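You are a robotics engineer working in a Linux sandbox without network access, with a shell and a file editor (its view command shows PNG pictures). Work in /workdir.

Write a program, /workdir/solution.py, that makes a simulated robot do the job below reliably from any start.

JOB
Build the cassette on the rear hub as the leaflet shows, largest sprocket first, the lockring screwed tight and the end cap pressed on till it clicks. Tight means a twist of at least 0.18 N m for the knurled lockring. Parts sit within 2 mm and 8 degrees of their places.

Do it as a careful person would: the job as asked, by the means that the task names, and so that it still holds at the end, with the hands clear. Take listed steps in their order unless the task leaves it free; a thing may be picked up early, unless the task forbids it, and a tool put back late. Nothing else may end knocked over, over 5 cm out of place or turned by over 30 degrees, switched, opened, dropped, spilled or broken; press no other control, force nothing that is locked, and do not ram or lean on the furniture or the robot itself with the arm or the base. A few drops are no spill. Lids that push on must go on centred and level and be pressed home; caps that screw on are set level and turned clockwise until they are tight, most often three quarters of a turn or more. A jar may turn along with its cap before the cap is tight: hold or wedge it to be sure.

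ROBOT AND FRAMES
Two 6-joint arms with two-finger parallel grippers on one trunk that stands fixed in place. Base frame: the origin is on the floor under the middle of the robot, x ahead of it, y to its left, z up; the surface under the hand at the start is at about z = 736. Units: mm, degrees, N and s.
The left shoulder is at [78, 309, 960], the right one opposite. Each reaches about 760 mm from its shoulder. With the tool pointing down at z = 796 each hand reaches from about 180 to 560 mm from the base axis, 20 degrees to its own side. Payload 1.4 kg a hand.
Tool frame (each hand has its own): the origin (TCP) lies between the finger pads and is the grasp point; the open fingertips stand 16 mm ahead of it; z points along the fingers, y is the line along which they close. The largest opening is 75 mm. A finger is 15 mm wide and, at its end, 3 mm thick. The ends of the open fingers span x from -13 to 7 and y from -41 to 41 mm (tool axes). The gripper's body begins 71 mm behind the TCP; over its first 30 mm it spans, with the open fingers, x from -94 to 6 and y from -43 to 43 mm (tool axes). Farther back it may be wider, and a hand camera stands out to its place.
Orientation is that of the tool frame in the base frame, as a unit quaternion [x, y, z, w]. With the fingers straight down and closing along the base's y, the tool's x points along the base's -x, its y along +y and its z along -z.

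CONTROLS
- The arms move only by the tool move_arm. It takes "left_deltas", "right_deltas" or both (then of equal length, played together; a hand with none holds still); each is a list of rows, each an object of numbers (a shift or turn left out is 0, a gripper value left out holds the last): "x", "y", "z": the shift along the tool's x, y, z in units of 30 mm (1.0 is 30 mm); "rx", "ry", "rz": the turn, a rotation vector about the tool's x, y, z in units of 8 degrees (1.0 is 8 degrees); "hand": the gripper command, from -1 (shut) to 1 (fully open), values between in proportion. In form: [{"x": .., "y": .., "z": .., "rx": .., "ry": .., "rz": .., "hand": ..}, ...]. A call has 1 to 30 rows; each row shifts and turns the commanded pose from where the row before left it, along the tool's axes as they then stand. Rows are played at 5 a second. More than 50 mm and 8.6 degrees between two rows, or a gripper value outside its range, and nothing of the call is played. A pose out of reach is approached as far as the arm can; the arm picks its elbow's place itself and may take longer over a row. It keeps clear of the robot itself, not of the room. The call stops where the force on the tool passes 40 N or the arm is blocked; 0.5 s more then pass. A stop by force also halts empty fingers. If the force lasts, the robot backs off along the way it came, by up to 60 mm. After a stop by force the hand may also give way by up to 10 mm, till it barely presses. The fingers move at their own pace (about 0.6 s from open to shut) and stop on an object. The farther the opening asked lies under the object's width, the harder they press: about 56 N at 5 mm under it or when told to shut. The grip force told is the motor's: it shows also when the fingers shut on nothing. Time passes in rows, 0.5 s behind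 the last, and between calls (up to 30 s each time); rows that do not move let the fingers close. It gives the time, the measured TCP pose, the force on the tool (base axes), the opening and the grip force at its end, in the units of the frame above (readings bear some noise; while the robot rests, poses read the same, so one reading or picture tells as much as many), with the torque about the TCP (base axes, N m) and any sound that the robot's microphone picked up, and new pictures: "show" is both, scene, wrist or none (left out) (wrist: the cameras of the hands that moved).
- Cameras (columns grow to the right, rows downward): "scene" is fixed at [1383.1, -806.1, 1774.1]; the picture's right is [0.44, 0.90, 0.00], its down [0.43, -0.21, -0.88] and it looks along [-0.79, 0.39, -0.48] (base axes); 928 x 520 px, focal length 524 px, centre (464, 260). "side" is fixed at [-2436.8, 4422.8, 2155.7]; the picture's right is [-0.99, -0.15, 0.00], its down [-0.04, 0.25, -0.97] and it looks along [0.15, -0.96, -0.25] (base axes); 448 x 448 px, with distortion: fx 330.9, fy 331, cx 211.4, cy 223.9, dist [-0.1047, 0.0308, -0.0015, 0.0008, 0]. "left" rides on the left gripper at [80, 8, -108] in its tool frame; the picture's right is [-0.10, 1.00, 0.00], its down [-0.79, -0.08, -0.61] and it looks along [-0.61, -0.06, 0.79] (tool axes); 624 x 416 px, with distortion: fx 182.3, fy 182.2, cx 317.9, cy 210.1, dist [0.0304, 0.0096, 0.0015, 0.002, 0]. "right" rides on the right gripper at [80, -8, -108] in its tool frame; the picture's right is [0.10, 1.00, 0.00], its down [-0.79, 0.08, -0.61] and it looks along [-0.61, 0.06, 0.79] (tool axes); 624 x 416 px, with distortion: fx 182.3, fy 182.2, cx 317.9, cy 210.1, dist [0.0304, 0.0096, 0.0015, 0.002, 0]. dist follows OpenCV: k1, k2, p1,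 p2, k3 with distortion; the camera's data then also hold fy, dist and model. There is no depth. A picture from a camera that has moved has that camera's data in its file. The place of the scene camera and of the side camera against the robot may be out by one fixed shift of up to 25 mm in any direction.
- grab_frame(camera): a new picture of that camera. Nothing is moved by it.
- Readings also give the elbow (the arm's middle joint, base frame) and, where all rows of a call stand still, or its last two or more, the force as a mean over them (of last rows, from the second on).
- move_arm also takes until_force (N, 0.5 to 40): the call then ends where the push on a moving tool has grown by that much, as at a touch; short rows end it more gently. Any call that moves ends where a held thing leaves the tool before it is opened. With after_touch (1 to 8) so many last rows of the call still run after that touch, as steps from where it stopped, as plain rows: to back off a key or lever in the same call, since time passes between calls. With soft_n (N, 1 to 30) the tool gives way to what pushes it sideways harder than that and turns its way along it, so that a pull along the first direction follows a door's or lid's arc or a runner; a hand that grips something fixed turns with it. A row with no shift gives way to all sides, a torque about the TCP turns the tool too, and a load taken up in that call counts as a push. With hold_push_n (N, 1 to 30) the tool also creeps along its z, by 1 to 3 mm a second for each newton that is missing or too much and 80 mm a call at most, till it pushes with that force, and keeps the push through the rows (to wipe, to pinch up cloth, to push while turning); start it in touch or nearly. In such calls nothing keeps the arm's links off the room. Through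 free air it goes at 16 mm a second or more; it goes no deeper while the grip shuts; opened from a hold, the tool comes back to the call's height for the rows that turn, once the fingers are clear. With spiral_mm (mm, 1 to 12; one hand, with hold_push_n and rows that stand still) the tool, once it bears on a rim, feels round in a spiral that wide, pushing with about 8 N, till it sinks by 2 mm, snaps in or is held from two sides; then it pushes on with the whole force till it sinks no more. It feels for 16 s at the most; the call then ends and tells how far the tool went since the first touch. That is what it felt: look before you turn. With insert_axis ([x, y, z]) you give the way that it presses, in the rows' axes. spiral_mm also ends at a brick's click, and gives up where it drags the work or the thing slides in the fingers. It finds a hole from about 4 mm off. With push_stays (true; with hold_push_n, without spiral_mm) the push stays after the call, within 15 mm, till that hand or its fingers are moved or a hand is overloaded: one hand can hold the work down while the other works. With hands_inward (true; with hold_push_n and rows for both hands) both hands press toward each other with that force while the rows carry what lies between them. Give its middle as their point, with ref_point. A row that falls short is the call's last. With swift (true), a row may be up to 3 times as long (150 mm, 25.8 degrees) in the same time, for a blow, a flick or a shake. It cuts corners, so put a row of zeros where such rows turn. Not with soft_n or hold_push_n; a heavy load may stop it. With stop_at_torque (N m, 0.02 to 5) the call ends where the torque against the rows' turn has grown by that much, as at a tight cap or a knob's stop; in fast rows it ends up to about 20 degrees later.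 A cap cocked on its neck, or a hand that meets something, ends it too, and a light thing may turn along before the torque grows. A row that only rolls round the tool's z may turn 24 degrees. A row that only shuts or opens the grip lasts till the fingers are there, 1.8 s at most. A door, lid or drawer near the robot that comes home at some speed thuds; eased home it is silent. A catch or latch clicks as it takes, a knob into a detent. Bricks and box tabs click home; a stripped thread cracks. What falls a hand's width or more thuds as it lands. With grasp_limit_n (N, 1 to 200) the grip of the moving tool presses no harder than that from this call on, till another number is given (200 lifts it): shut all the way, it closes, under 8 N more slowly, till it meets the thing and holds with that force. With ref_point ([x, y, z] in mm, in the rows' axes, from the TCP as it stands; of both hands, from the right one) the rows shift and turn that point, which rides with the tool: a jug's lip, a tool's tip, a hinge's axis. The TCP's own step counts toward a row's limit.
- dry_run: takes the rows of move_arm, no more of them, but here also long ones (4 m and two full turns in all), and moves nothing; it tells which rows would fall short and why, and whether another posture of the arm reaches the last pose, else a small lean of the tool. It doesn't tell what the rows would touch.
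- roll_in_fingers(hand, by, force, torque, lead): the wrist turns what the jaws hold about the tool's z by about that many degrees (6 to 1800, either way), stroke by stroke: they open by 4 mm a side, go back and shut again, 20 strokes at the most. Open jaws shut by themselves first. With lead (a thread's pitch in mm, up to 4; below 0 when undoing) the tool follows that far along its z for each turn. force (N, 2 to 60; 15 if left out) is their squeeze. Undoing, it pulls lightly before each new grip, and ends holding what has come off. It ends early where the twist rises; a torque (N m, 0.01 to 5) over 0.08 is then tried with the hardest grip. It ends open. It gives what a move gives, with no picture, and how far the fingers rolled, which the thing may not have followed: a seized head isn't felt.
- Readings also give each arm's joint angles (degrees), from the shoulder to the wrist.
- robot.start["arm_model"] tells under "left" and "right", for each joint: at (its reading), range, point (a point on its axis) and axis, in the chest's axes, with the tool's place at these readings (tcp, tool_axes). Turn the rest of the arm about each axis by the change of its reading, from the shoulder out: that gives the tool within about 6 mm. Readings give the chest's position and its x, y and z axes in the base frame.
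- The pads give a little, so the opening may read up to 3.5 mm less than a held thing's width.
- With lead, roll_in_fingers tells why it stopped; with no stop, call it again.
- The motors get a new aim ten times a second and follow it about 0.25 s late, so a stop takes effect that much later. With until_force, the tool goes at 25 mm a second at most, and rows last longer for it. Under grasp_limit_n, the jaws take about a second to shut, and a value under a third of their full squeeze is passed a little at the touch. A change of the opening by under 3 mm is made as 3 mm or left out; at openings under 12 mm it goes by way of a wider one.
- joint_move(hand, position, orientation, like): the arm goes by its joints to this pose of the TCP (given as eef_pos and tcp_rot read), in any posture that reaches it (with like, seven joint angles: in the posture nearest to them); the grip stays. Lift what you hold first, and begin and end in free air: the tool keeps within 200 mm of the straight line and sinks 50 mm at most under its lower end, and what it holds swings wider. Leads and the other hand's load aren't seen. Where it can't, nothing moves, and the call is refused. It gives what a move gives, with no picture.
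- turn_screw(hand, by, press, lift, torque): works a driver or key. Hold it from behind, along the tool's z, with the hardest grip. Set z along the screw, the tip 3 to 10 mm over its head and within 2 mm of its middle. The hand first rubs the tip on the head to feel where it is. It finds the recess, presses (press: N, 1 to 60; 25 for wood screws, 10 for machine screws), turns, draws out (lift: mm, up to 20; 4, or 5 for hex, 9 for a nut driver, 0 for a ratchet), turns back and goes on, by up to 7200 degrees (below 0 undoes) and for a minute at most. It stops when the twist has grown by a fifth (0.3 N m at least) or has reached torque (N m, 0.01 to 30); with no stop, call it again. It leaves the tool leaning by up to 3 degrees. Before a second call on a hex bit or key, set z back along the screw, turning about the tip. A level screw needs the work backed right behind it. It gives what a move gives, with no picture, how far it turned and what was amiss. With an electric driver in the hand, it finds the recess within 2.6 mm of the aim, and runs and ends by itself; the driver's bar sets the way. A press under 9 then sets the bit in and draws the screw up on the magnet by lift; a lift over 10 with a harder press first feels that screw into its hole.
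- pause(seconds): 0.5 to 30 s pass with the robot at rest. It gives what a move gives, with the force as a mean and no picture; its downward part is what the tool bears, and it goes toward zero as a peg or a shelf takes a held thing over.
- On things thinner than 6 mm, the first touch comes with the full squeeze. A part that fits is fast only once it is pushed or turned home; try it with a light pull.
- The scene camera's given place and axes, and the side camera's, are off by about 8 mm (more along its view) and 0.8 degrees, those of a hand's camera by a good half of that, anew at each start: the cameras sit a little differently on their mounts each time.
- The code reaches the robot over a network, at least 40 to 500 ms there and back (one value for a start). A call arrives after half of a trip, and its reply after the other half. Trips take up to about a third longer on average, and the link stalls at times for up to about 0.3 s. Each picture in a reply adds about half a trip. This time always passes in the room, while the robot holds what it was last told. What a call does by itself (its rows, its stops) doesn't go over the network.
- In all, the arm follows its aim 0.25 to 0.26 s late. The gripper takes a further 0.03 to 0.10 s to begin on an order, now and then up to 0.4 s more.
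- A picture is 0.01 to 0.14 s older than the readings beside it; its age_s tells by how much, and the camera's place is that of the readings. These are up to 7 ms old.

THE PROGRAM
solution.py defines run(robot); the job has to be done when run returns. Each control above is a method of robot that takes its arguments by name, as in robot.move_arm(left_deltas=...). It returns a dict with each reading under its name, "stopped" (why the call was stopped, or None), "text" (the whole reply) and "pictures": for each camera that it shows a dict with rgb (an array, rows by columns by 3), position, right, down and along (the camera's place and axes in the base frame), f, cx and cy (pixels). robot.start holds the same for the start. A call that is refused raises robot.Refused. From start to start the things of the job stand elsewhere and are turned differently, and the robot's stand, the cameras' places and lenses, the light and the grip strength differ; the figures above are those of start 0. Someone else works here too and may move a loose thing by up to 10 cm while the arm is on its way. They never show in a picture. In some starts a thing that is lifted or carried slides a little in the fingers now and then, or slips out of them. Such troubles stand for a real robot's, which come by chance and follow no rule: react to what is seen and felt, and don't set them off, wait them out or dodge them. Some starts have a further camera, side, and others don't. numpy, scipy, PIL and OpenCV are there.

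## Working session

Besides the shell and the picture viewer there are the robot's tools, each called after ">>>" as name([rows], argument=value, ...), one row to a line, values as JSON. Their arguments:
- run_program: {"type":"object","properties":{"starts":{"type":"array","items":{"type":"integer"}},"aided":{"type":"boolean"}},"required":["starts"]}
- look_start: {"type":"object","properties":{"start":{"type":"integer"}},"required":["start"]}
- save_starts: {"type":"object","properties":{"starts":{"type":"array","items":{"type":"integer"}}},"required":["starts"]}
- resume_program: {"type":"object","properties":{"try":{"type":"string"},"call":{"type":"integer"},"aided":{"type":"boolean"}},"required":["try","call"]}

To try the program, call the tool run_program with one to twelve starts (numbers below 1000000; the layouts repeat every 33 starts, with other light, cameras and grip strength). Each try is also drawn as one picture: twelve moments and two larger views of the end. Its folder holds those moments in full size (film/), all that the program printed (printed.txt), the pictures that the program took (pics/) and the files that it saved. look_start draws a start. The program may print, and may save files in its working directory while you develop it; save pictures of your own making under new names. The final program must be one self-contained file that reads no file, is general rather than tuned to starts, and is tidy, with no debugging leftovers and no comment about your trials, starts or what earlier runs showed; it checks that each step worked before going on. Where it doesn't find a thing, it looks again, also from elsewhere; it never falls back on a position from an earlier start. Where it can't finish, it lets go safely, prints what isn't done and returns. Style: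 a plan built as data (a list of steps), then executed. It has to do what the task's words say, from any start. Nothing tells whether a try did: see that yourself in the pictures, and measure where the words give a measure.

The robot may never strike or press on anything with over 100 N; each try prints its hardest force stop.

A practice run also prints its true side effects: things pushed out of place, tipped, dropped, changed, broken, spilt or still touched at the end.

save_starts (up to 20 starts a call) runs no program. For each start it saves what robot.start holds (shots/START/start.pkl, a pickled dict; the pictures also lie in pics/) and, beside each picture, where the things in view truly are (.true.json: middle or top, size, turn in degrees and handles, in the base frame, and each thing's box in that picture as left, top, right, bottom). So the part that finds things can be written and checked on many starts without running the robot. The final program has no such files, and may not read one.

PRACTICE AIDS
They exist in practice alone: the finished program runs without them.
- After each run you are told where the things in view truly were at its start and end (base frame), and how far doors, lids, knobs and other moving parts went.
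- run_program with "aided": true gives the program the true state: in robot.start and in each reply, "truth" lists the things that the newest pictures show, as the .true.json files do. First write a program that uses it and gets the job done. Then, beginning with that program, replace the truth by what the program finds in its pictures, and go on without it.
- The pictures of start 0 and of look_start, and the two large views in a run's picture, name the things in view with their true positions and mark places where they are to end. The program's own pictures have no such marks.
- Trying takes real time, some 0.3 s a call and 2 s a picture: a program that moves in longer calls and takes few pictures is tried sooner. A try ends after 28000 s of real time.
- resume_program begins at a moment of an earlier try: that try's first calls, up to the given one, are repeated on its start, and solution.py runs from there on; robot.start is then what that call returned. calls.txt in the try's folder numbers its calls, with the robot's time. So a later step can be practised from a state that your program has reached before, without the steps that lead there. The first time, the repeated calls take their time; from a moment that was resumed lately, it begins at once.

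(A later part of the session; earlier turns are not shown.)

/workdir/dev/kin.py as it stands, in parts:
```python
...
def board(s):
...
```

```bash
cd /workdir; cat dev/calf.py dev/cals.py; cat dev/D.json; cat dev/lm.py
```

```text
from vis1 import *
import scipy.sparse as sp
V0=np.array([[5.5,23,-49],[5.5,16.5,-34],[5.5,9.5,-12],[5.5,6,0],[5.5,2.3,14],[5,0.3,15.5],[-7,.3,17],[-18,.6,11],[-30,1.5,-7],[-42,2,-27]],float)
SEG=[(0,1,8),(1,2,10),(2,3,5),(3,4,6),(4,5,2),(5,6,4),(6,7,5),(7,8,8),(8,9,8)]
def model(V,gap):
    out=[]
    for s in (1,-1):
        W=V*[1,s,1]+[0,s*gap/2,0]
        out+=[line(W[a],W[b],n) for a,b,n in SEG]
    return cat(out)
views=[]
for s in range(33):
    d=pickle.load(open(f'../shots/{s}/start.pkl','rb'))
    for k,h in enumerate(('left','right')): views.append((2*s+k,totool(Cam(d['pictures'][h]),d,h),75.))
for s in (31,27):
    for e in pickle.load(open(f'../runs/005_start{s}/log.pkl','rb')):
        h=e['cam']
        if e['tag']=='fing' and e['read'][h+'_finger_gap']>15: views.append((2*s+(h=='right'),totool(Cam(e['pic']),e['read'],h),e['read'][h+'_finger_gap']))
nom=[(np.mean([v[1].p for v in views if v[0]%2==k],0),Rot.from_matrix([v[1].R for v in views if v[0]%2==k]).mean().as_matrix()) for k in (0,1)]
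print([(p,Rot.from_matrix(R).as_quat().round(5).tolist()) for p,R in nom])
X=np.zeros((66,6));V=V0.copy()
def setc(c,i,x): c.p=nom[i%2][0]+x[:3]; c.R=rv(x[3:])@nom[i%2][1]
# coarse search on gradient
for i,c,gap in views[:66]:
    P,T=model(V,gap); setc(c,i,X[i]); uv,n,off,w=measure(c,P,T,18,6); best=(0,)
    J=np.stack([((c.proj(P-e)-uv)*n).sum(1) for e in np.eye(3)],1)
    G=np.stack(np.meshgrid(*[np.arange(-9,9.1,1.)]*3),-1).reshape(-1,3)
    sc=(w[None]*np.exp(-.5*((off[None]-(G@J.T)[...,None])/1.5)**2)).max(2).sum(1)
    X[i,:3]=G[sc.argmax()]
for it in range(10):
    sig=max(.5,2.5*.7**it); H=np.zeros((30+396,)*2);b=np.zeros(426);rs=[]
    for i,c,gap in views:
        P,T=model(V,gap); setc(c,i,X[i]); uv,n,off,w=measure(c,P,T,5); r,W=assign(off,w,np.zeros(len(P)),sig)
        J=[((c.proj(model(V+.01*e.reshape(10,3),gap)[0])-uv)*n).sum(1)/.01 for e in np.eye(30)]
        for e in np.eye(6): setc(c,i,X[i]+.01*e); J.append(((c.proj(P)-uv)*n).sum(1)/.01)
        J=np.array(J).T; idx=np.r_[np.arange(30),30+6*i+np.arange(6)]
        H[np.ix_(idx,idx)]+=J.T@(J*W[:,None])/.25; b[idx]+=J.T@(W*r)/.25; rs.append((np.sqrt((W*r*r).sum()/W.sum()),W.mean()))
    pw=np.r_[np.full(30,1/4.**2),np.tile([1/2.5**2]*3+[1/.3**2]*3,66)]
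    damp=np.r_[np.full(30,2.),np.zeros(396)]
    d=np.linalg.solve(H+np.diag(pw+damp),b-pw*np.r_[(V-V0).ravel(),X.ravel()]); V+=d[:30].reshape(10,3); X+=d[30:].reshape(66,6)
    print(it,np.mean(rs,0),np.min(rs,0))
print(V.round(1).tolist()); print(X.mean(0),X.std(0),np.abs(X).max(0)); print(X[62:64],X[54:56])
ims=[]
for i,c,gap in [views[k] for k in (14,3,70,72)]:
    setc(c,i,X[i]); ims.append(draw(c,[(c.proj(model(V,gap)[0]),(0,0,255))],3,(150,100,460,250)))
cv2.imwrite('../v/a.png',np.vstack([np.hstack(ims[:2]),np.hstack(ims[2:])]))
from vis1 import *
import sys,json
D=dict(bx0=-160,bx1=140,by=350,post_r=19,sp_r=20.5,sp_in=17.6,sp_t=2.8,th_t=4.5,spb_r=16.5,spb_z=14.5,sb_r=14.7,sb_z=14,st_z=12,st_x=42,st_y=60,
 tip=0,root=-5.5,tw=1.,rw=1.8,s_t=1.8,lk_r=19.5,lk_top=21,lk_bot=15,lk_in=8,cap_r=10.5,cap_top=21.7,cap_bot=8,
 ax_r=7,ax_top=162.5,core_r=15,core_top=141,core_in=12.3,rib_r=17,rib_top=140,rib_w=14,rib_a=0,col_r=20,col_top=102,fl_r=30,fl_top=97,fl_bot=94,f2_r=28,f2_top=44,f2_bot=41,hx=0,hy=0,cx=0,cy=0,ff=0,bore=15.5,notch=17.5,nw=16,na=0)
YAW={'17':-59,'16':-82,'15':-105,'14':-128,'13':-151,'12':-174,'11':163}
for n in YAW: D['y'+n]=YAW[n]
if os.path.exists('D.json'): D.update(json.load(open('D.json')))
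def arc(c,r,z,a0,a1,n):
    a=np.radians(a0+(a1-a0)*(np.arange(n)+.5)/n)
    return np.c_[c[0]+r*np.cos(a),c[1]+r*np.sin(a),np.full(n,z)],np.c_[-np.sin(a),np.cos(a),0*a]
def pol(c,r,a,z): return np.array([c[0]+r*np.cos(np.radians(a)),c[1]+r*np.sin(np.radians(a)),z])
def bearing(c,eye): return np.degrees(np.arctan2(eye[1]-c[1],eye[0]-c[0]))
def sides(c,r,z0,z1,eye,n):
    b=bearing(c,eye); k=np.degrees(np.arccos(min(1,r/np.hypot(*(eye[:2]-c)))))
    return cat([line(pol(c,r,b+s*k,z0),pol(c,r,b+s*k,z1),n) for s in (1,-1)])
def model(D,eye):
    E=[];S=[]
    def add(tag,pt): E.append((*pt,np.full(len(pt[0]),tag,dtype='U8')))
    cs=[(D['bx0'],-D['by'],0),(D['bx1'],-D['by'],0),(D['bx1'],D['by'],0),(D['bx0'],D['by'],0)]
    for i in range(4): add('board',line(cs[i],cs[(i+1)%4],(25,60)[i%2]))
    for n,c in PARTS.items():
        c=np.array(c,float); b=bearing(c,eye)
        if n in YAW:
            N=int(n); ro=12.7/(2*np.sin(np.pi/N))+1.5+D['tip']; ri=ro+D['root']; a=np.radians(D['y'+n]+360/N*np.arange(N))
            for s in (1,-1):
                A_=np.c_[np.cos(a+s*D['tw']/ro),np.sin(a+s*D['tw']/ro)]*ro; k=s*(np.pi/N-D['rw']/ri); B=np.c_[np.cos(a+k),np.sin(a+k)]*ri
                for u in (.3,.6):
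                    add('teeth',(np.c_[c+A_+(B-A_)*u,np.full(N,12+D['s_t'])],np.c_[B-A_,0*a]/6))
            add('tips',(np.c_[c+ro*np.c_[np.cos(a),np.sin(a)],np.full(N,12+D['s_t'])],np.c_[-np.sin(a),np.cos(a),0*a]))
            S+=[(c,ri-1,12,13.7)]
            if np.linalg.norm(eye-np.r_[c,13])<125:
              zt=12+D['s_t']
              for k in range(6):
                a0=D['y'+n]+D['na']+60*k
                add('notch',arc(c,D['notch'],zt,a0-10,a0+10,3)); add('bore',arc(c,D['bore'],zt,a0+21,a0+39,3))
                for s in(1,-1): add('nside',line(pol(c,16.2,a0+s*D['nw'],zt),pol(c,17,a0+s*D['nw'],zt),1))
        elif n=='lock':
            add(n,arc(c,D['lk_r'],D['lk_top'],b+90,b+270,14));add(n,arc(c,D['lk_r'],D['lk_bot'],b-70,b+70,12));add(n,arc(c,D['lk_in'],D['lk_top'],0,360,12));S+=[(c,D['lk_r'],D['lk_bot'],D['lk_top'])]
        elif n=='cap':
            add(n,arc(c,D['cap_r'],D['cap_top'],b+90,b+270,8));add(n,arc(c,D['cap_r'],D['cap_bot'],b-70,b+70,8));add(n,sides(c,D['cap_r'],10,20,eye,4));S+=[(c,D['cap_r'],0,D['cap_top'])]
        else:
            t=12+D['th_t' if n=='thick' else 'sp_t']
            add('spacer',arc(c,D['sp_r'],t,b+85,b+275,16));add('spacer',arc(c,D['sp_r'],12,b-70,b+70,12));add('boss',arc(c,D['spb_r'],D['spb_z'],b+60,b+300,16))
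            add('post',arc(c,D['post_r'],0,b-50,b+50,6));S+=[(c,D['sp_r'],12,13.)]
    c=np.array([D['hx'],D['hy']],float);b=bearing(c,eye)
    cs=[(c[0]+sx*D['st_x'],c[1]+sy*D['st_y'],D['st_z']) for sx,sy in((-1,-1),(1,-1),(1,1),(-1,1))]
    for i in range(4): add('stand',line(cs[i],cs[(i+1)%4],12))
    add('axle',sides(c,D['ax_r'],146,161,eye,10));add('axtop',arc(c,D['ax_r']-.7,D['ax_top'],*((b+110,b+250) if eye[2]>162 else (b-60,b+60)),8));S+=[(c,D['ax_r'],130,D['ax_top']-.6)]
    
    for k in range(12):
        if abs((30*k-b)%360-180)<70: add('core',arc(c,*((D['rib_r'],D['rib_top']) if k%2 else (D['core_r'],D['core_top']-.4)),30*k-10,30*k+10,4))
    S+=[(c,D['core_r'],100,D['core_top'])]
    add('corein',arc(c,D['core_in'],D['core_top'],0,360,30))
    # outline of the ribbed body
    aa=(D['rib_a']+np.arange(6)[:,None]*60+np.linspace(-1,1,9)*D['rib_w']).ravel(); Q=np.array([pol(c,D['rib_r'],a,0) for a in aa])
    ang=(np.degrees(np.arctan2(eye[1]-Q[:,1],eye[0]-Q[:,0]))-b+180)%360-180
    for k in (ang.argmin(),ang.argmax()): add('ribs',line(Q[k]+[0,0,112],Q[k]+[0,0,141],16))
    S+=[(c,D['rib_r']-1.2,100,D['rib_top'])]
    add('collar',arc(c,D['col_r'],D['col_bot'],b-70,b+70,20));add('collar',arc(c,D['col_r'],D['col_top'],b+85,b+275,30));S+=[(c,D['col_r'],D['col_bot'],D['col_top'])]
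    for f in('fl','f2'):
        add(f,arc(c,D[f+'_r'],D[f+'_top'],b+75,b+285,40));add(f+'n',arc(c,D[f+'_r'],D[f+'_near'],b-45,b+45,10));add(f+'b',arc(c,D[f+'_r'],D[f+'_bot'],b-55,b+55,16));S+=[(c,D[f+'_r'],D[f+'_bot'],D[f+'_near'])]
    S+=[(c,16,12,94)]
    return (*cat(E),S)
def hidden(P,eye,S):
    d=P-eye;h=np.zeros(len(P),bool);dz=np.where(abs(d[:,2])<1e-6,1e-6,d[:,2])
    for c,r,z0,z1 in S:
        ta,tb=(z0+.1-eye[2])/dz,(z1-.1-eye[2])/dz; t0=np.maximum(np.minimum(ta,tb),0);t1=np.minimum(np.maximum(ta,tb),1-1.5/np.linalg.norm(d,axis=1))
        o=eye[:2]-c;t=np.clip(-(d[:,:2]@o)/(d[:,:2]**2).sum(1),t0,t1)
        h|=(t0<t1)&(np.linalg.norm(o+d[:,:2]*t[:,None],axis=1)<r-.1)
    t=(12-eye[2])/dz;Q=eye+d*t[:,None]; h|=(P[:,2]<10)&(abs(Q[:,0])<44)&(abs(Q[:,1])<62)
    return h
def gmask(c,P):
    uv=np.array([623,415])-c.proj(P); x,y=uv.T
    return (y<250)&(abs(x-305)<75+(250-y)*.9)&~((abs(x-307)<30)&(y>150))
def visible(c,P,S): return inside(c,P)&~hidden(P,c.p,S)&~gmask(c,P)
def fitpose(c,D,reach,sigs):
    P,T,tag,S=model(D,c.p); v=visible(c,P,S); P,T=P[v],T[v]
    uv,n,off,w=measure(c,P,T,reach)
    for sig in sigs:
        cur=((c.proj(P)-uv)*n).sum(1); r,W=assign(off,w,cur,sig); p0,R0=c.p,c.R;J=[]
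        for e in np.eye(6)*.01: c.p=p0+e[:3];c.R=rv(e[3:])@R0;J.append((((c.proj(P)-uv)*n).sum(1)-cur)/.01)
        J=np.array(J).T;d=np.linalg.solve(J.T@(J*W[:,None])+np.eye(6)*.1,J.T@(W*(r-cur)));c.p=p0+d[:3];c.R=rv(d[3:])@R0
    return W.mean()
def show(c,D,sc,crop=(0,0,624,416)):
    P,T,tag,S=model(D,c.p); return draw(c,[(c.proj(P[visible(c,P,S)]),(0,0,255))],sc,crop)
if __name__=='__main__':
    views=[];rng=np.random.default_rng(0)
    for s in (31,27):
        for i,e in enumerate(pickle.load(open(f'../runs/005_start{s}/log.pkl','rb'))):
            if e['tag'] in('fing','grip'): continue
            c=toboard(Cam(e['pic']),s);p0,R0=c.p,c.R; Z=rv([0,0,az(e['cam'],e['read'][e['cam']+'_eef_pos'])])
            if e['tag']=='over': coarse(c)
            else: c.p=p0+Z@dp;c.R=R0@dR
            p1,R1=c.p,c.R;best=(0,)
            for k in range(7):
                c.p=p1+(k>0)*rng.normal(0,3,3);c.R=rv((k>0)*rng.normal(0,.8,3))@R1
                fitpose(c,D,14,[7,6,5,5,4,4,3,3]);fitpose(c,D,8,[3,3,2,2,1.5,1.5]);q=fitpose(c,D,4,[1.5,1,1,.7])
                if q>best[0]: best=(q,c.p,c.R)
            q,c.p,c.R=best; dp=Z.T@(c.p-p0);dR=R0.T@c.R
            print(s,i,e['tag'],'%.2f'%q,dp.round(1),vec(dR).round(1),end=' | ' if i%2 else '\n');c.tag=e['tag'];c.s=s;c.i=i;views.append(c)
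    pickle.dump([(c.s,c.i,c.p,c.R) for c in views],open('views.pkl','wb'))
    ims=[show(views[k],D,2,(100,150,560,416)) for k in (2,4,14,25,33,35)]
    cv2.imwrite('../v/a.png',np.vstack([np.hstack(ims[i:i+2]) for i in (0,2,4)]))
{"bx0": -159.46546213349237, "bx1": 138.94936117263597, "by": 348.8349404124272, "post_r": 19.063953828439697, "sp_r": 20.510635749898903, "sp_in": 17.6, "sp_t": 1.913322900308172, "th_t": 4.415302317759615, "spb_r": 15.767459482741966, "spb_z": 14.335510226202466, "sb_r": 14.7, "sb_z": 14, "st_z": 19.744465035742408, "st_x": 41.261715573321595, "st_y": 59.00773875426523, "tip": 0.3810492956225909, "root": -3.5, "tw": 1.2994383084465395, "rw": 2.8974652761532047, "s_t": 1.6963528652247175, "lk_r": 19.346760088565127, "lk_top": 20.941706332769172, "lk_bot": 12.944864477964837, "lk_in": 8.496991274567014, "cap_r": 10.29946266940574, "cap_top": 20.227701746481205, "cap_bot": 8.1384057469181, "ax_r": 7.500537270229086, "ax_top": 162.40659964060075, "core_r": 14.91172932890137, "core_top": 143.0408319062946, "core_in": 12.825708565254558, "rib_r": 17.15424637691364, "rib_top": 142.37509050693012, "rib_w": 15, "rib_a": 30, "col_r": 19.550681779812226, "col_top": 108.45320544566916, "fl_r": 28.944683729035734, "fl_top": 102.98841241151142, "fl_bot": 99.50255426520229, "f2_r": 27.94841869914886, "f2_top": 52.083922141066225, "f2_bot": 50.19975085154949, "hx": -0.02290876573428701, "hy": 0.02396308535492769, "cx": 0.057739062767605015, "cy": -0.39644400469263713, "ff": -0.10137835992609755, "bore": 15.476274930019446, "notch": 17.49267382714287, "nw": 16.663593641790897, "na": -0.1355795193090658, "y17": -58.996025150024145, "y16": -82.02297549839967, "y15": -104.9829569366814, "y14": -127.99859611912443, "y13": -150.9978715765308, "y12": -173.99017288483145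, "y11": 162.94709695733707, "col_bot": 103.12488123094967, "fl_near": 99.74799002550732, "f2_near": 51.160896609943094}import sys,pickle,cv2,numpy as np
# lm.py log out cols scale gamma crop idx...
L=pickle.load(open(sys.argv[1]+'/log.pkl','rb'))
if len(sys.argv)==2:
    print(' '.join(f"{i}:{e['cam'][0]}-{e['tag']}" for i,e in enumerate(L))); sys.exit()
out,cols,sc,g=sys.argv[2],int(sys.argv[3]),float(sys.argv[4]),float(sys.argv[5]); ims=[];crop=(0,0,624,416)
for a in sys.argv[6:]:
    if ',' in a: crop=[int(x) for x in a.split(',')]; continue
    e=L[int(a)]; im=e['pic']['rgb'][::-1,::-1,::-1][crop[1]:crop[3],crop[0]:crop[2]]
    im=cv2.resize(im,None,fx=sc,fy=sc,interpolation=cv2.INTER_CUBIC); im=(255*(im/255.)**g).astype(np.uint8)
    cv2.putText(im,a+' '+e['tag'],(3,14),0,.5,(0,255,255)); ims.append(im)
while len(ims)%cols: ims.append(ims[0]*0)
cv2.imwrite(out,np.vstack([np.hstack(ims[i:i+cols]) for i in range(0,len(ims),cols)]))
```

View /workdir/start0/pics/000_scene.png

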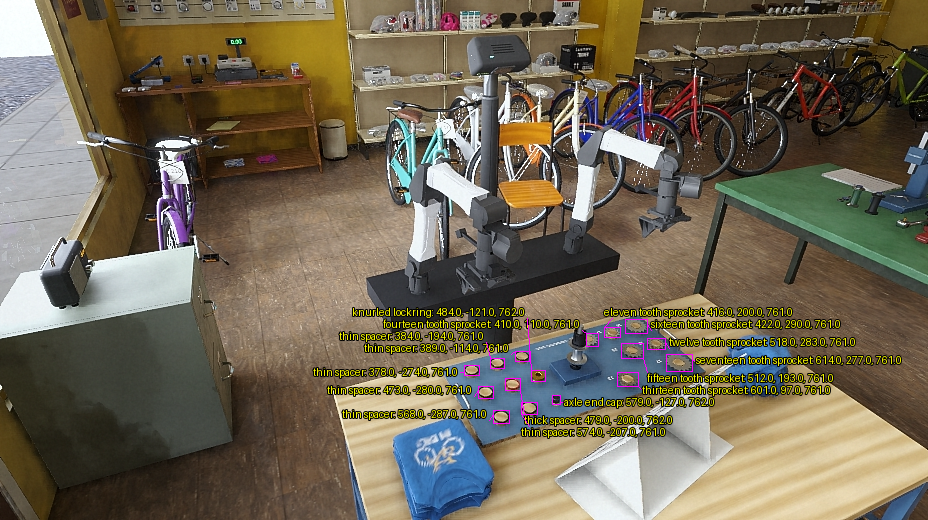

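```bash
cd /workdir; cat solution.py; python dev/lm.py runs/005_start31; python dev/lm.py runs/008_start31; cat dev/reach.py; ls runs/008_start31; head -5 runs/008_start31/calls.txt; python -c "
import json;T=json.load(open('shots/0/pics/000_scene.true.json'));print(T.keys());[print(t) for t in T['things'][:3]];print([t['name'] for t in T['things']])"
```

```text
import sys; sys.path.insert(0,'/workdir/dev')
from kin import *
import re
def run(robot):
    s=int(re.search(r'start(\d+)',os.getcwd()).group(1))
    o,Rb,yb=board(s); a=A(robot); h='left'
    a.go('right',[260,-380,1000],ori(0,10))
    R=ori(yb,15)
    a.go(h,o+Rb@[-65,40,230],R,hand=-1)
    a.go(h,o+Rb@[-65,40,230],ori(yb,38)); R=ori(yb,38)
    a.go(h,o+Rb@[-100,45,230],R)
    a.go(h,o+Rb@[-100,45,30],R,step=12); a.pic(h,'before')
    a.go(h,o+Rb@[-40,45,30],R,step=3,until_force=16); a.pic(h,'pushed')
    a.go(h,a.cmd[h][0]+Rb@[-30,0,0],R); a.pic(h,'after')
    dump()
0:l-over 1:l-side 2:l-obl 3:l-far 4:l-side 5:l-obl 6:l-far 7:l-side 8:l-obl 9:l-far 10:l-side 11:l-obl 12:l-far 13:l-16 14:l-16 15:l-11 16:l-11 17:l-12 18:l-12 19:l-15 20:l-15 21:l-17 22:l-14 23:l-fing 24:l-fing 25:l-fing 26:l-fing 27:l-fing 28:l-fing 29:r-over 30:r-side 31:r-side 32:r-side 33:r-side 34:r-s3 35:r-s3 36:r-s2 37:r-s2 38:r-thick 39:r-thick 40:r-s4 41:r-s4 42:r-lock 43:r-cap 44:r-fing 45:r-fing 46:r-fing 47:r-fing 48:r-fing 49:r-fing 50:r-grip 51:r-grip 52:r-grip 53:l-grip 54:l-grip 55:l-grip
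0:l-before 1:l-pushed 2:l-after
from kin import *
def mint(h,p,roll=0):
    for t in range(0,65,3):
        q=ik(h,p,ori(az(h,p)+roll,t))
        if q is not None and q[2]>32 and (q>LO+3).all() and (q<HI-4).all(): return t
    return 99
for s in range(33):
    o,R,y=board(s); top=o+[0,0,175]
    P=lambda n:o+R@np.r_[PARTS[n],25]
    print(s,o,'hub r L/R %.0f %.0f'%tuple(np.linalg.norm((o-SH[h])[:2]) for h in SH),'tilt',mint('left',top),mint('right',top),'| L',[mint('left',P(n)) for n in('17','13','15','lock','cap')],'R',[mint('right',P(n)) for n in ('s5','s6','cap','lock','14')])
calls.txt
film
film.png
log.pkl
pics
printed.txt
solution.py
1 1.3 s move_arm
2 3.3 s move_arm
3 4.9 s move_arm
4 6.1 s move_arm
5 10.3 s move_arm
dict_keys(['time_s', 'things'])
{'name': 'thick spacer', 'centre': [479.0, -200.0, 762.0], 'size': [41.0, 41.0, 4.0], 'yaw': -94.0, 'tilt': 0, 'foot_top_z': [760.0, 764.0], 'box': [505, 378, 520, 390]}
{'name': 'seventeen tooth sprocket', 'centre': [614.0, 277.0, 761.0], 'size': [72.0, 72.0, 2.0], 'yaw': -63.0, 'tilt': 0, 'foot_top_z': [760.0, 761.0], 'box': [666, 354, 692, 371]}
{'name': 'thin spacer', 'centre': [389.0, -114.0, 761.0], 'size': [41.0, 41.0, 3.0], 'yaw': -94.0, 'tilt': 0, 'foot_top_z': [760.0, 763.0], 'box': [515, 351, 529, 361]}
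['thick spacer', 'seventeen tooth sprocket', 'thin spacer', 'sixteen tooth sprocket', 'thin spacer', 'fifteen tooth sprocket', 'thin spacer', 'fourteen tooth sprocket', 'thin spacer', 'thirteen tooth sprocket', 'thin spacer', 'twelve tooth sprocket', 'thin spacer', 'eleven tooth sprocket', 'knurled lockring', 'axle end cap']
```

```bash
cd /workdir; python dev/lm.py runs/005_start31 v/a.png 3 1 .8 0 29 2 13 34 42; python dev/lm.py runs/005_start31 v/b.png 3 1 .8 50 51 52 53 54 55
```

```text
(no output)
```

View /workdir/v/a.png

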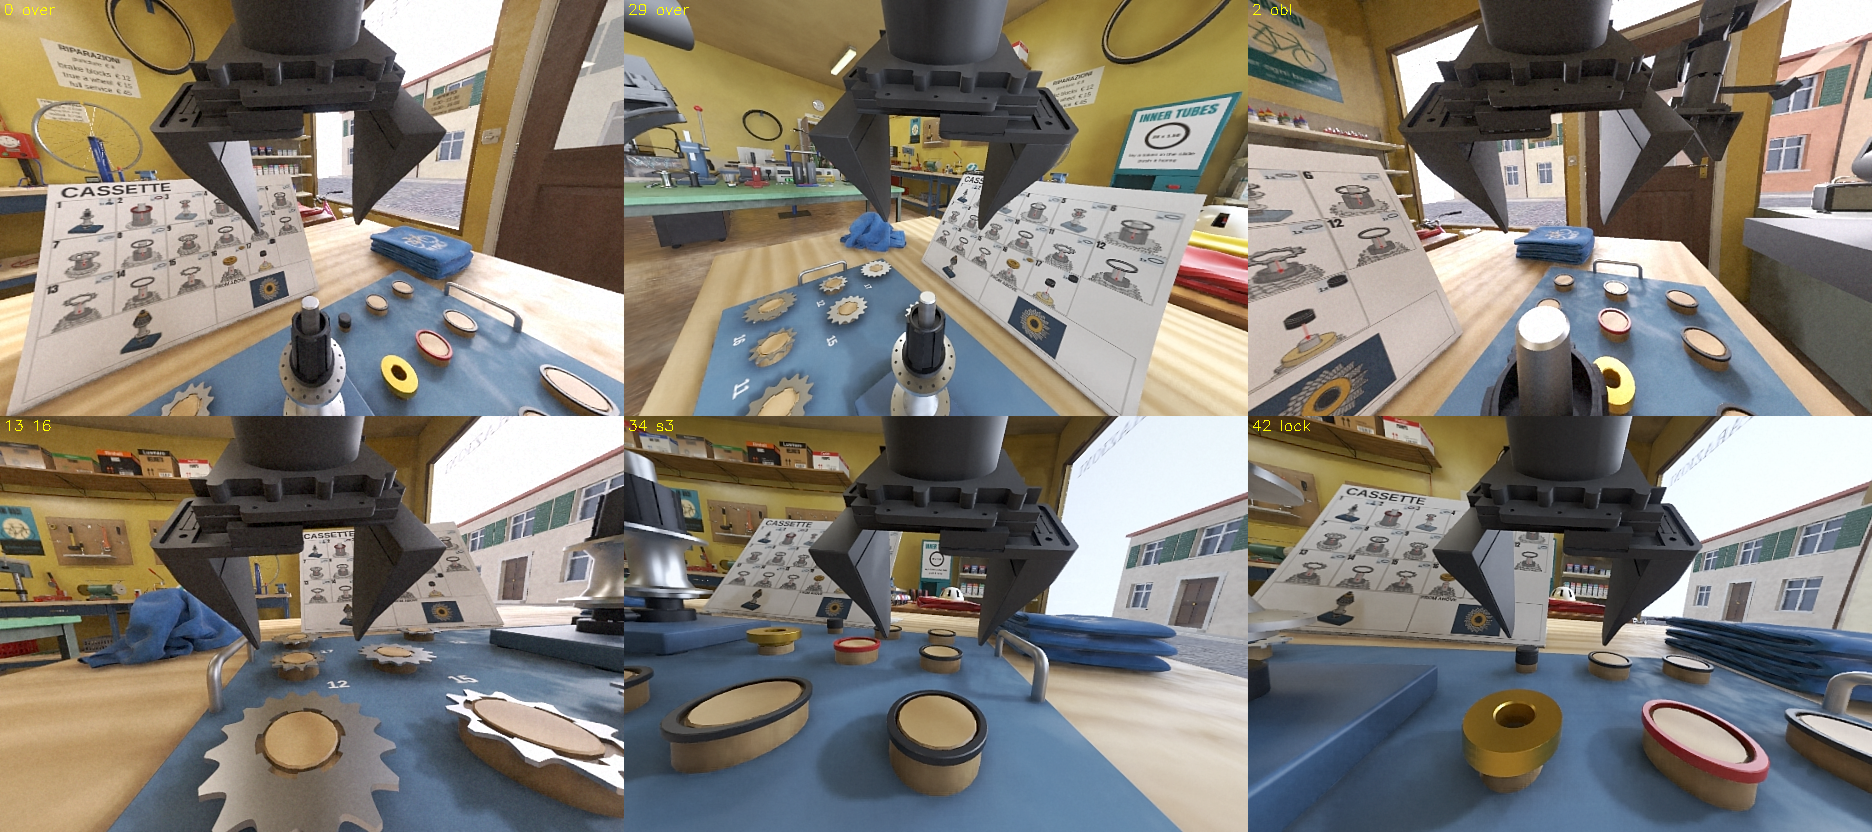

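View /workdir/v/b.png

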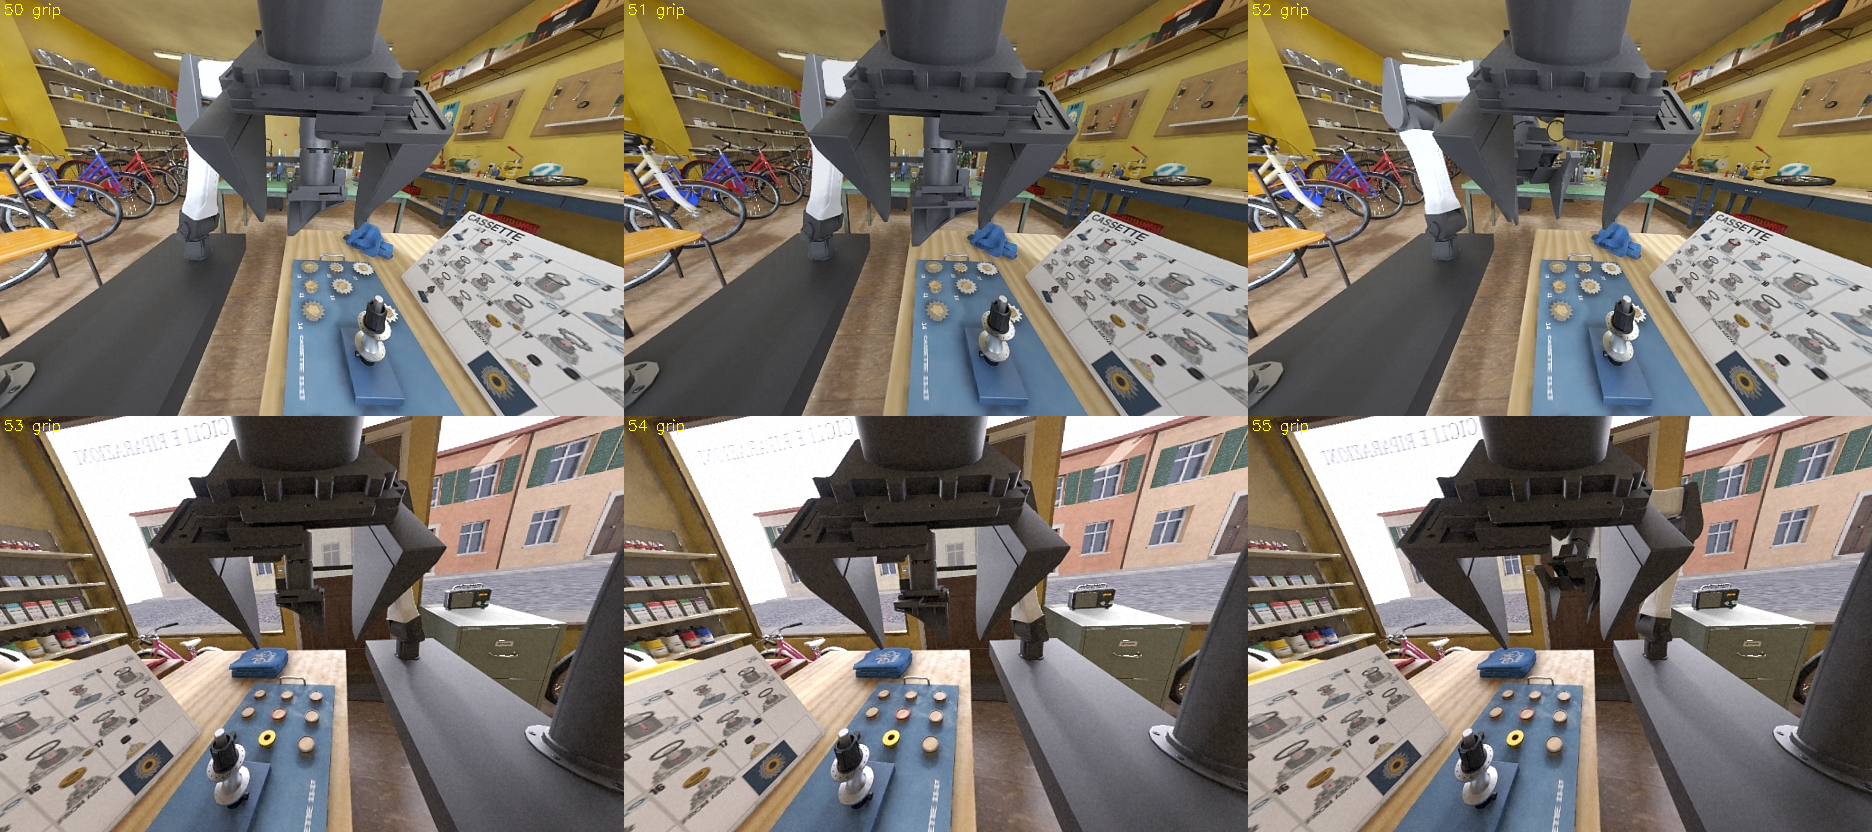

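```bash
cd /workdir/dev; cat > em.py <<'E'
from vis1 import *
V=pickle.load(open('views.pkl','rb'))
NOM={'left':([80.92,8.07,-107.5],[-0.21737,-0.23942,0.70099,0.63564]),'right':([79.65,-8.54,-108.24],[-0.23957,-0.2173,0.63577,0.70085])}
def frames(h,q):
    R=np.eye(3);t=SH[h].copy();ps=[];ax=[]
    for i in range(6):
        a=AX[i]*SG[h][i]; ps.append(R@PT[i]+t); ax.append(R@a)
        r=rod(a,np.radians(q[i]-Q0[i])); t=t+R@(PT[i]-r@PT[i]); R=R@r
    return np.array(ps),np.array(ax)
def grav(h,q):
    ps,ax=frames(h,q); m=np.array([0,0,1.2,.9,.4,1.0])
    return np.array([sum(m[j]*np.cross(ps[j]-ps[i],[0,0,-.00981])@ax[i] for j in range(i,6)) for i in range(6)])
for s in (31,27):
    L=pickle.load(open(f'../runs/005_start{s}/log.pkl','rb')); o,Rb,y=board(s)
    for h in SH:
        d=[(L[i]['read'],o+Rb@p,Rb@R) for s_,i,p,R in V if s_==s and L[i]['cam']==h]
        for name,sg in (('off',[3]*6+[1e-3]*6+[4]*3+[.3]*3+[1e-3]*6),('sag',[3]*6+[.5]*6+[4]*3+[.3]*3+[1e-3]*6),('sag+gain',[3]*6+[.5]*6+[4]*3+[.3]*3+[.02]*6)):
            def f(x):
                out=[]
                for r,p,R in d:
                    q=jq(r,h); p0,R0=fk(h,q); p1,R1=fk(h,q+x[:6]+x[6:12]*grav(h,q)+x[18:]*(q-[0,40,70,45,90,0]))
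                    pt=np.array(r[h+'_eef_pos'])+p1-p0; Rt=R1@R0.T@Rot.from_quat(r[h+'_tcp_rot']).as_matrix()
                    pc=pt+Rt@(NOM[h][0]+x[12:15]);Rc=Rt@rv(x[15:18])@Rot.from_quat(NOM[h][1]).as_matrix()
                    out+=[(p-pc)/.5,vec(R@Rc.T)/.15]
                return np.r_[np.ravel(out),x/sg]
            x=least_squares(f,np.zeros(24),loss='soft_l1',x_scale=sg).x; e=f(x)[:-24].reshape(-1,6)*([.5]*3+[.15]*3)
            print(s,h,name,len(d),'rms',e.std(0),'off',x[:6],'sag',x[7:11],'mount',x[12:18], 'gain' ,x[18:]*100 if 'gain' in name else '')
E
OMP_NUM_THREADS=1 python em.py
```

```text
31 left off 19 rms [0.64 0.89 0.64 0.23 0.12 0.13] off [-0.32 -0.6   1.27 -0.68 -0.47  0.86] sag [0. 0. 0. 0.] mount [-3.01  0.04 -0.66 -0.03  0.15 -0.01] gain 
31 left sag 19 rms [0.45 0.85 0.48 0.22 0.11 0.13] off [-0.28 -0.52 -0.64 -0.88 -0.48  0.87] sag [-0.01  0.3   0.24  0.46] mount [-3.22  0.43 -0.5  -0.07  0.1  -0.02] gain 
31 left sag+gain 19 rms [0.46 0.86 0.41 0.22 0.08 0.11] off [-0.29 -1.5  -0.26 -0.41 -0.46  0.86] sag [ 0.07  0.22  0.09 -0.  ] mount [-3.15  0.42  0.44 -0.03 -0.16 -0.02] gain [ 0.08 -1.21 -0.23 -0.53 -1.13  0.17]
31 right off 11 rms [0.44 0.68 0.66 0.2  0.08 0.1 ] off [-0.14  0.14  0.29 -0.08  0.17 -0.26] sag [0. 0. 0. 0.] mount [ 4.89  3.52 -5.58 -0.39  0.06 -0.04] gain 
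31 right sag 11 rms [0.51 0.59 0.51 0.16 0.11 0.09] off [-0.09 -0.18 -0.74 -0.38  0.05 -0.26] sag [0.01 0.19 0.26 0.38] mount [ 4.95  3.21 -4.71 -0.21  0.09 -0.04] gain 
31 right sag+gain 11 rms [0.46 0.51 0.38 0.16 0.11 0.1 ] off [ 0.07 -1.49 -1.04  0.04  0.11 -0.23] sag [0.12 0.2  0.23 0.05] mount [ 5.03  2.82 -3.82 -0.24 -0.11 -0.04] gain [-0.46 -1.4   0.41 -0.08 -0.65  0.25]
27 left off 21 rms [0.6  0.49 0.97 0.28 0.15 0.16] off [-0.14 -0.46  1.12 -0.77  0.09 -0.38] sag [-0.  0.  0.  0.] mount [-6.24 -2.89 -1.18 -0.18  0.27  0.03] gain 
27 left sag 21 rms [0.46 0.43 0.82 0.26 0.18 0.16] off [-0.1  -0.15 -0.28 -0.88  0.07 -0.37] sag [-0.02  0.21  0.07  0.54] mount [-6.56 -2.62 -1.52 -0.22  0.21  0.03] gain 
27 left sag+gain 21 rms [0.44 0.42 0.75 0.26 0.19 0.15] off [-0.16 -1.32 -0.28 -0.53  0.07 -0.39] sag [0.07 0.17 0.07 0.06] mount [-6.37 -2.78 -0.63 -0.2  -0.01  0.03] gain [ 0.42 -1.3   0.16 -0.19 -0.88  0.19]
27 right off 19 rms [0.62 0.67 0.8  0.27 0.11 0.19] off [-0.28 -0.01  1.18 -0.58 -0.51 -2.49] sag [0. 0. 0. 0.] mount [-0.69 -1.54  3.83 -0.57  0.18 -0.  ] gain 
27 right sag 19 rms [0.73 0.54 0.73 0.24 0.11 0.19] off [-0.23 -0.11 -0.36 -0.69 -0.52 -2.48] sag [0.01 0.23 0.15 0.34] mount [-0.68 -1.92  3.95 -0.53  0.17  0.  ] gain 
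27 right sag+gain 19 rms [0.64 0.55 0.68 0.23 0.1  0.18] off [-0.09 -1.73  0.49 -0.5  -0.52 -2.48] sag [ 0.14  0.07  0.33 -0.  ] mount [-0.5  -1.98  4.87 -0.51 -0.01  0.  ] gain [-0.44 -2.23 -0.23  0.01 -0.73 -0.01]
```

```bash
cd /workdir/dev; python - <<'E'
import pickle,numpy as np
from scipy.spatial.transform import Rotation as Rot
np.set_printoptions(precision=4,suppress=True)
for s in (0,1,2):
    d=pickle.load(open(f'../shots/{s}/start.pkl','rb')); p=d['pictures']['left']
    R=Rot.from_quat(d['left_tcp_rot']).as_matrix()
    print(R.T@(np.array(p['position'])-d['left_eef_pos']),Rot.from_matrix(R.T@np.array([p['right'],p['down'],p['along']]).T).as_quat(), d['chest position'])
print({k:v for k,v in p.items() if k!='rgb'}); print(list(d)); print(d['arm_model']['left'] if len(str(d['arm_model']['left']))<1500 else str(d['arm_model']['left'])[:600])
E
cd ..; python dev/lm.py runs/005_start31 v/a.png 2 3 .8 150,230,450,416 13 14 16 35
```

```text
[  80.9435    7.9234 -107.5294] [-0.218  -0.2394  0.7007  0.6357] [0.2, 0.0, 960.0]
[  80.7704    7.9837 -107.5409] [-0.2171 -0.2395  0.7013  0.6354] [0.1, 0.0, 960.1]
[  80.6739    8.3794 -107.5924] [-0.2173 -0.2387  0.7005  0.6365] [-0.1, -0.1, 959.9]
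{'position': array([ 221.4,  149.4, 1102. ]), 'right': array([ 0.1033,  0.9946, -0.0093]), 'down': array([ 0.7874, -0.076 ,  0.6118]), 'along': array([ 0.6077, -0.0705, -0.791 ]), 'f': 182.3, 'cx': 317.9, 'cy': 210.1, 'fy': 182.2, 'dist': array([0.0304, 0.0096, 0.0015, 0.002 , 0.    ]), 'model': 'radial', 'age_s': 0.046}
['stopped', 'text', 'time', 'left_eef_pos', 'left_tcp_rot', 'left_ft_force', 'left_moment', 'left_finger_gap', 'left_grip_force', 'left_joint angles', 'left_elbow', 'right_eef_pos', 'right_tcp_rot', 'right_ft_force', 'right_moment', 'right_finger_gap', 'right_grip_force', 'right_joint angles', 'right_elbow', 'chest position', 'chest axes', 'pictures', 'arm_model']
{'at': [29.05, 12.1, 0.01, 87.91, 79.74, 89.47, 28.69], 'range': [[-148.0, 173.0], [-88.0, 118.0], [0.0, 0.0], [2.0, 175.0], [-88.0, 88.0], [2.0, 178.0], [-118.0, 118.0]], 'point': [[60.0, 300.0, -40.9], [77.5, 290.3, 0.0], [77.5, 290.3, 0.0], [125.8, 263.4, 258.1], [345.9, 141.2, 274.7], [380.7, 121.9, 200.8], [346.1, 140.7, 165.4]], 'axis': [[0.0, 0.0, -1.0], [0.4856, 0.8742, 0.0], [0.0, 0.0, 0.0], [0.4856, 0.8742, 0.0], [0.4856, 0.8742, 0.0], [0.8742, -0.4856, 0.0044], [0.0007, 0.0102, 0.9999]], 'slides': [False, False, False, False, False, False, False], 'tcp': [302.1, 139.6, 34.4], 'tool_axes': [[-1.0, 0.0063, 0.0006], [0.0063, 0.9999, -0.0102], [-0.0007, -0.0102, -0.9999]]}
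```

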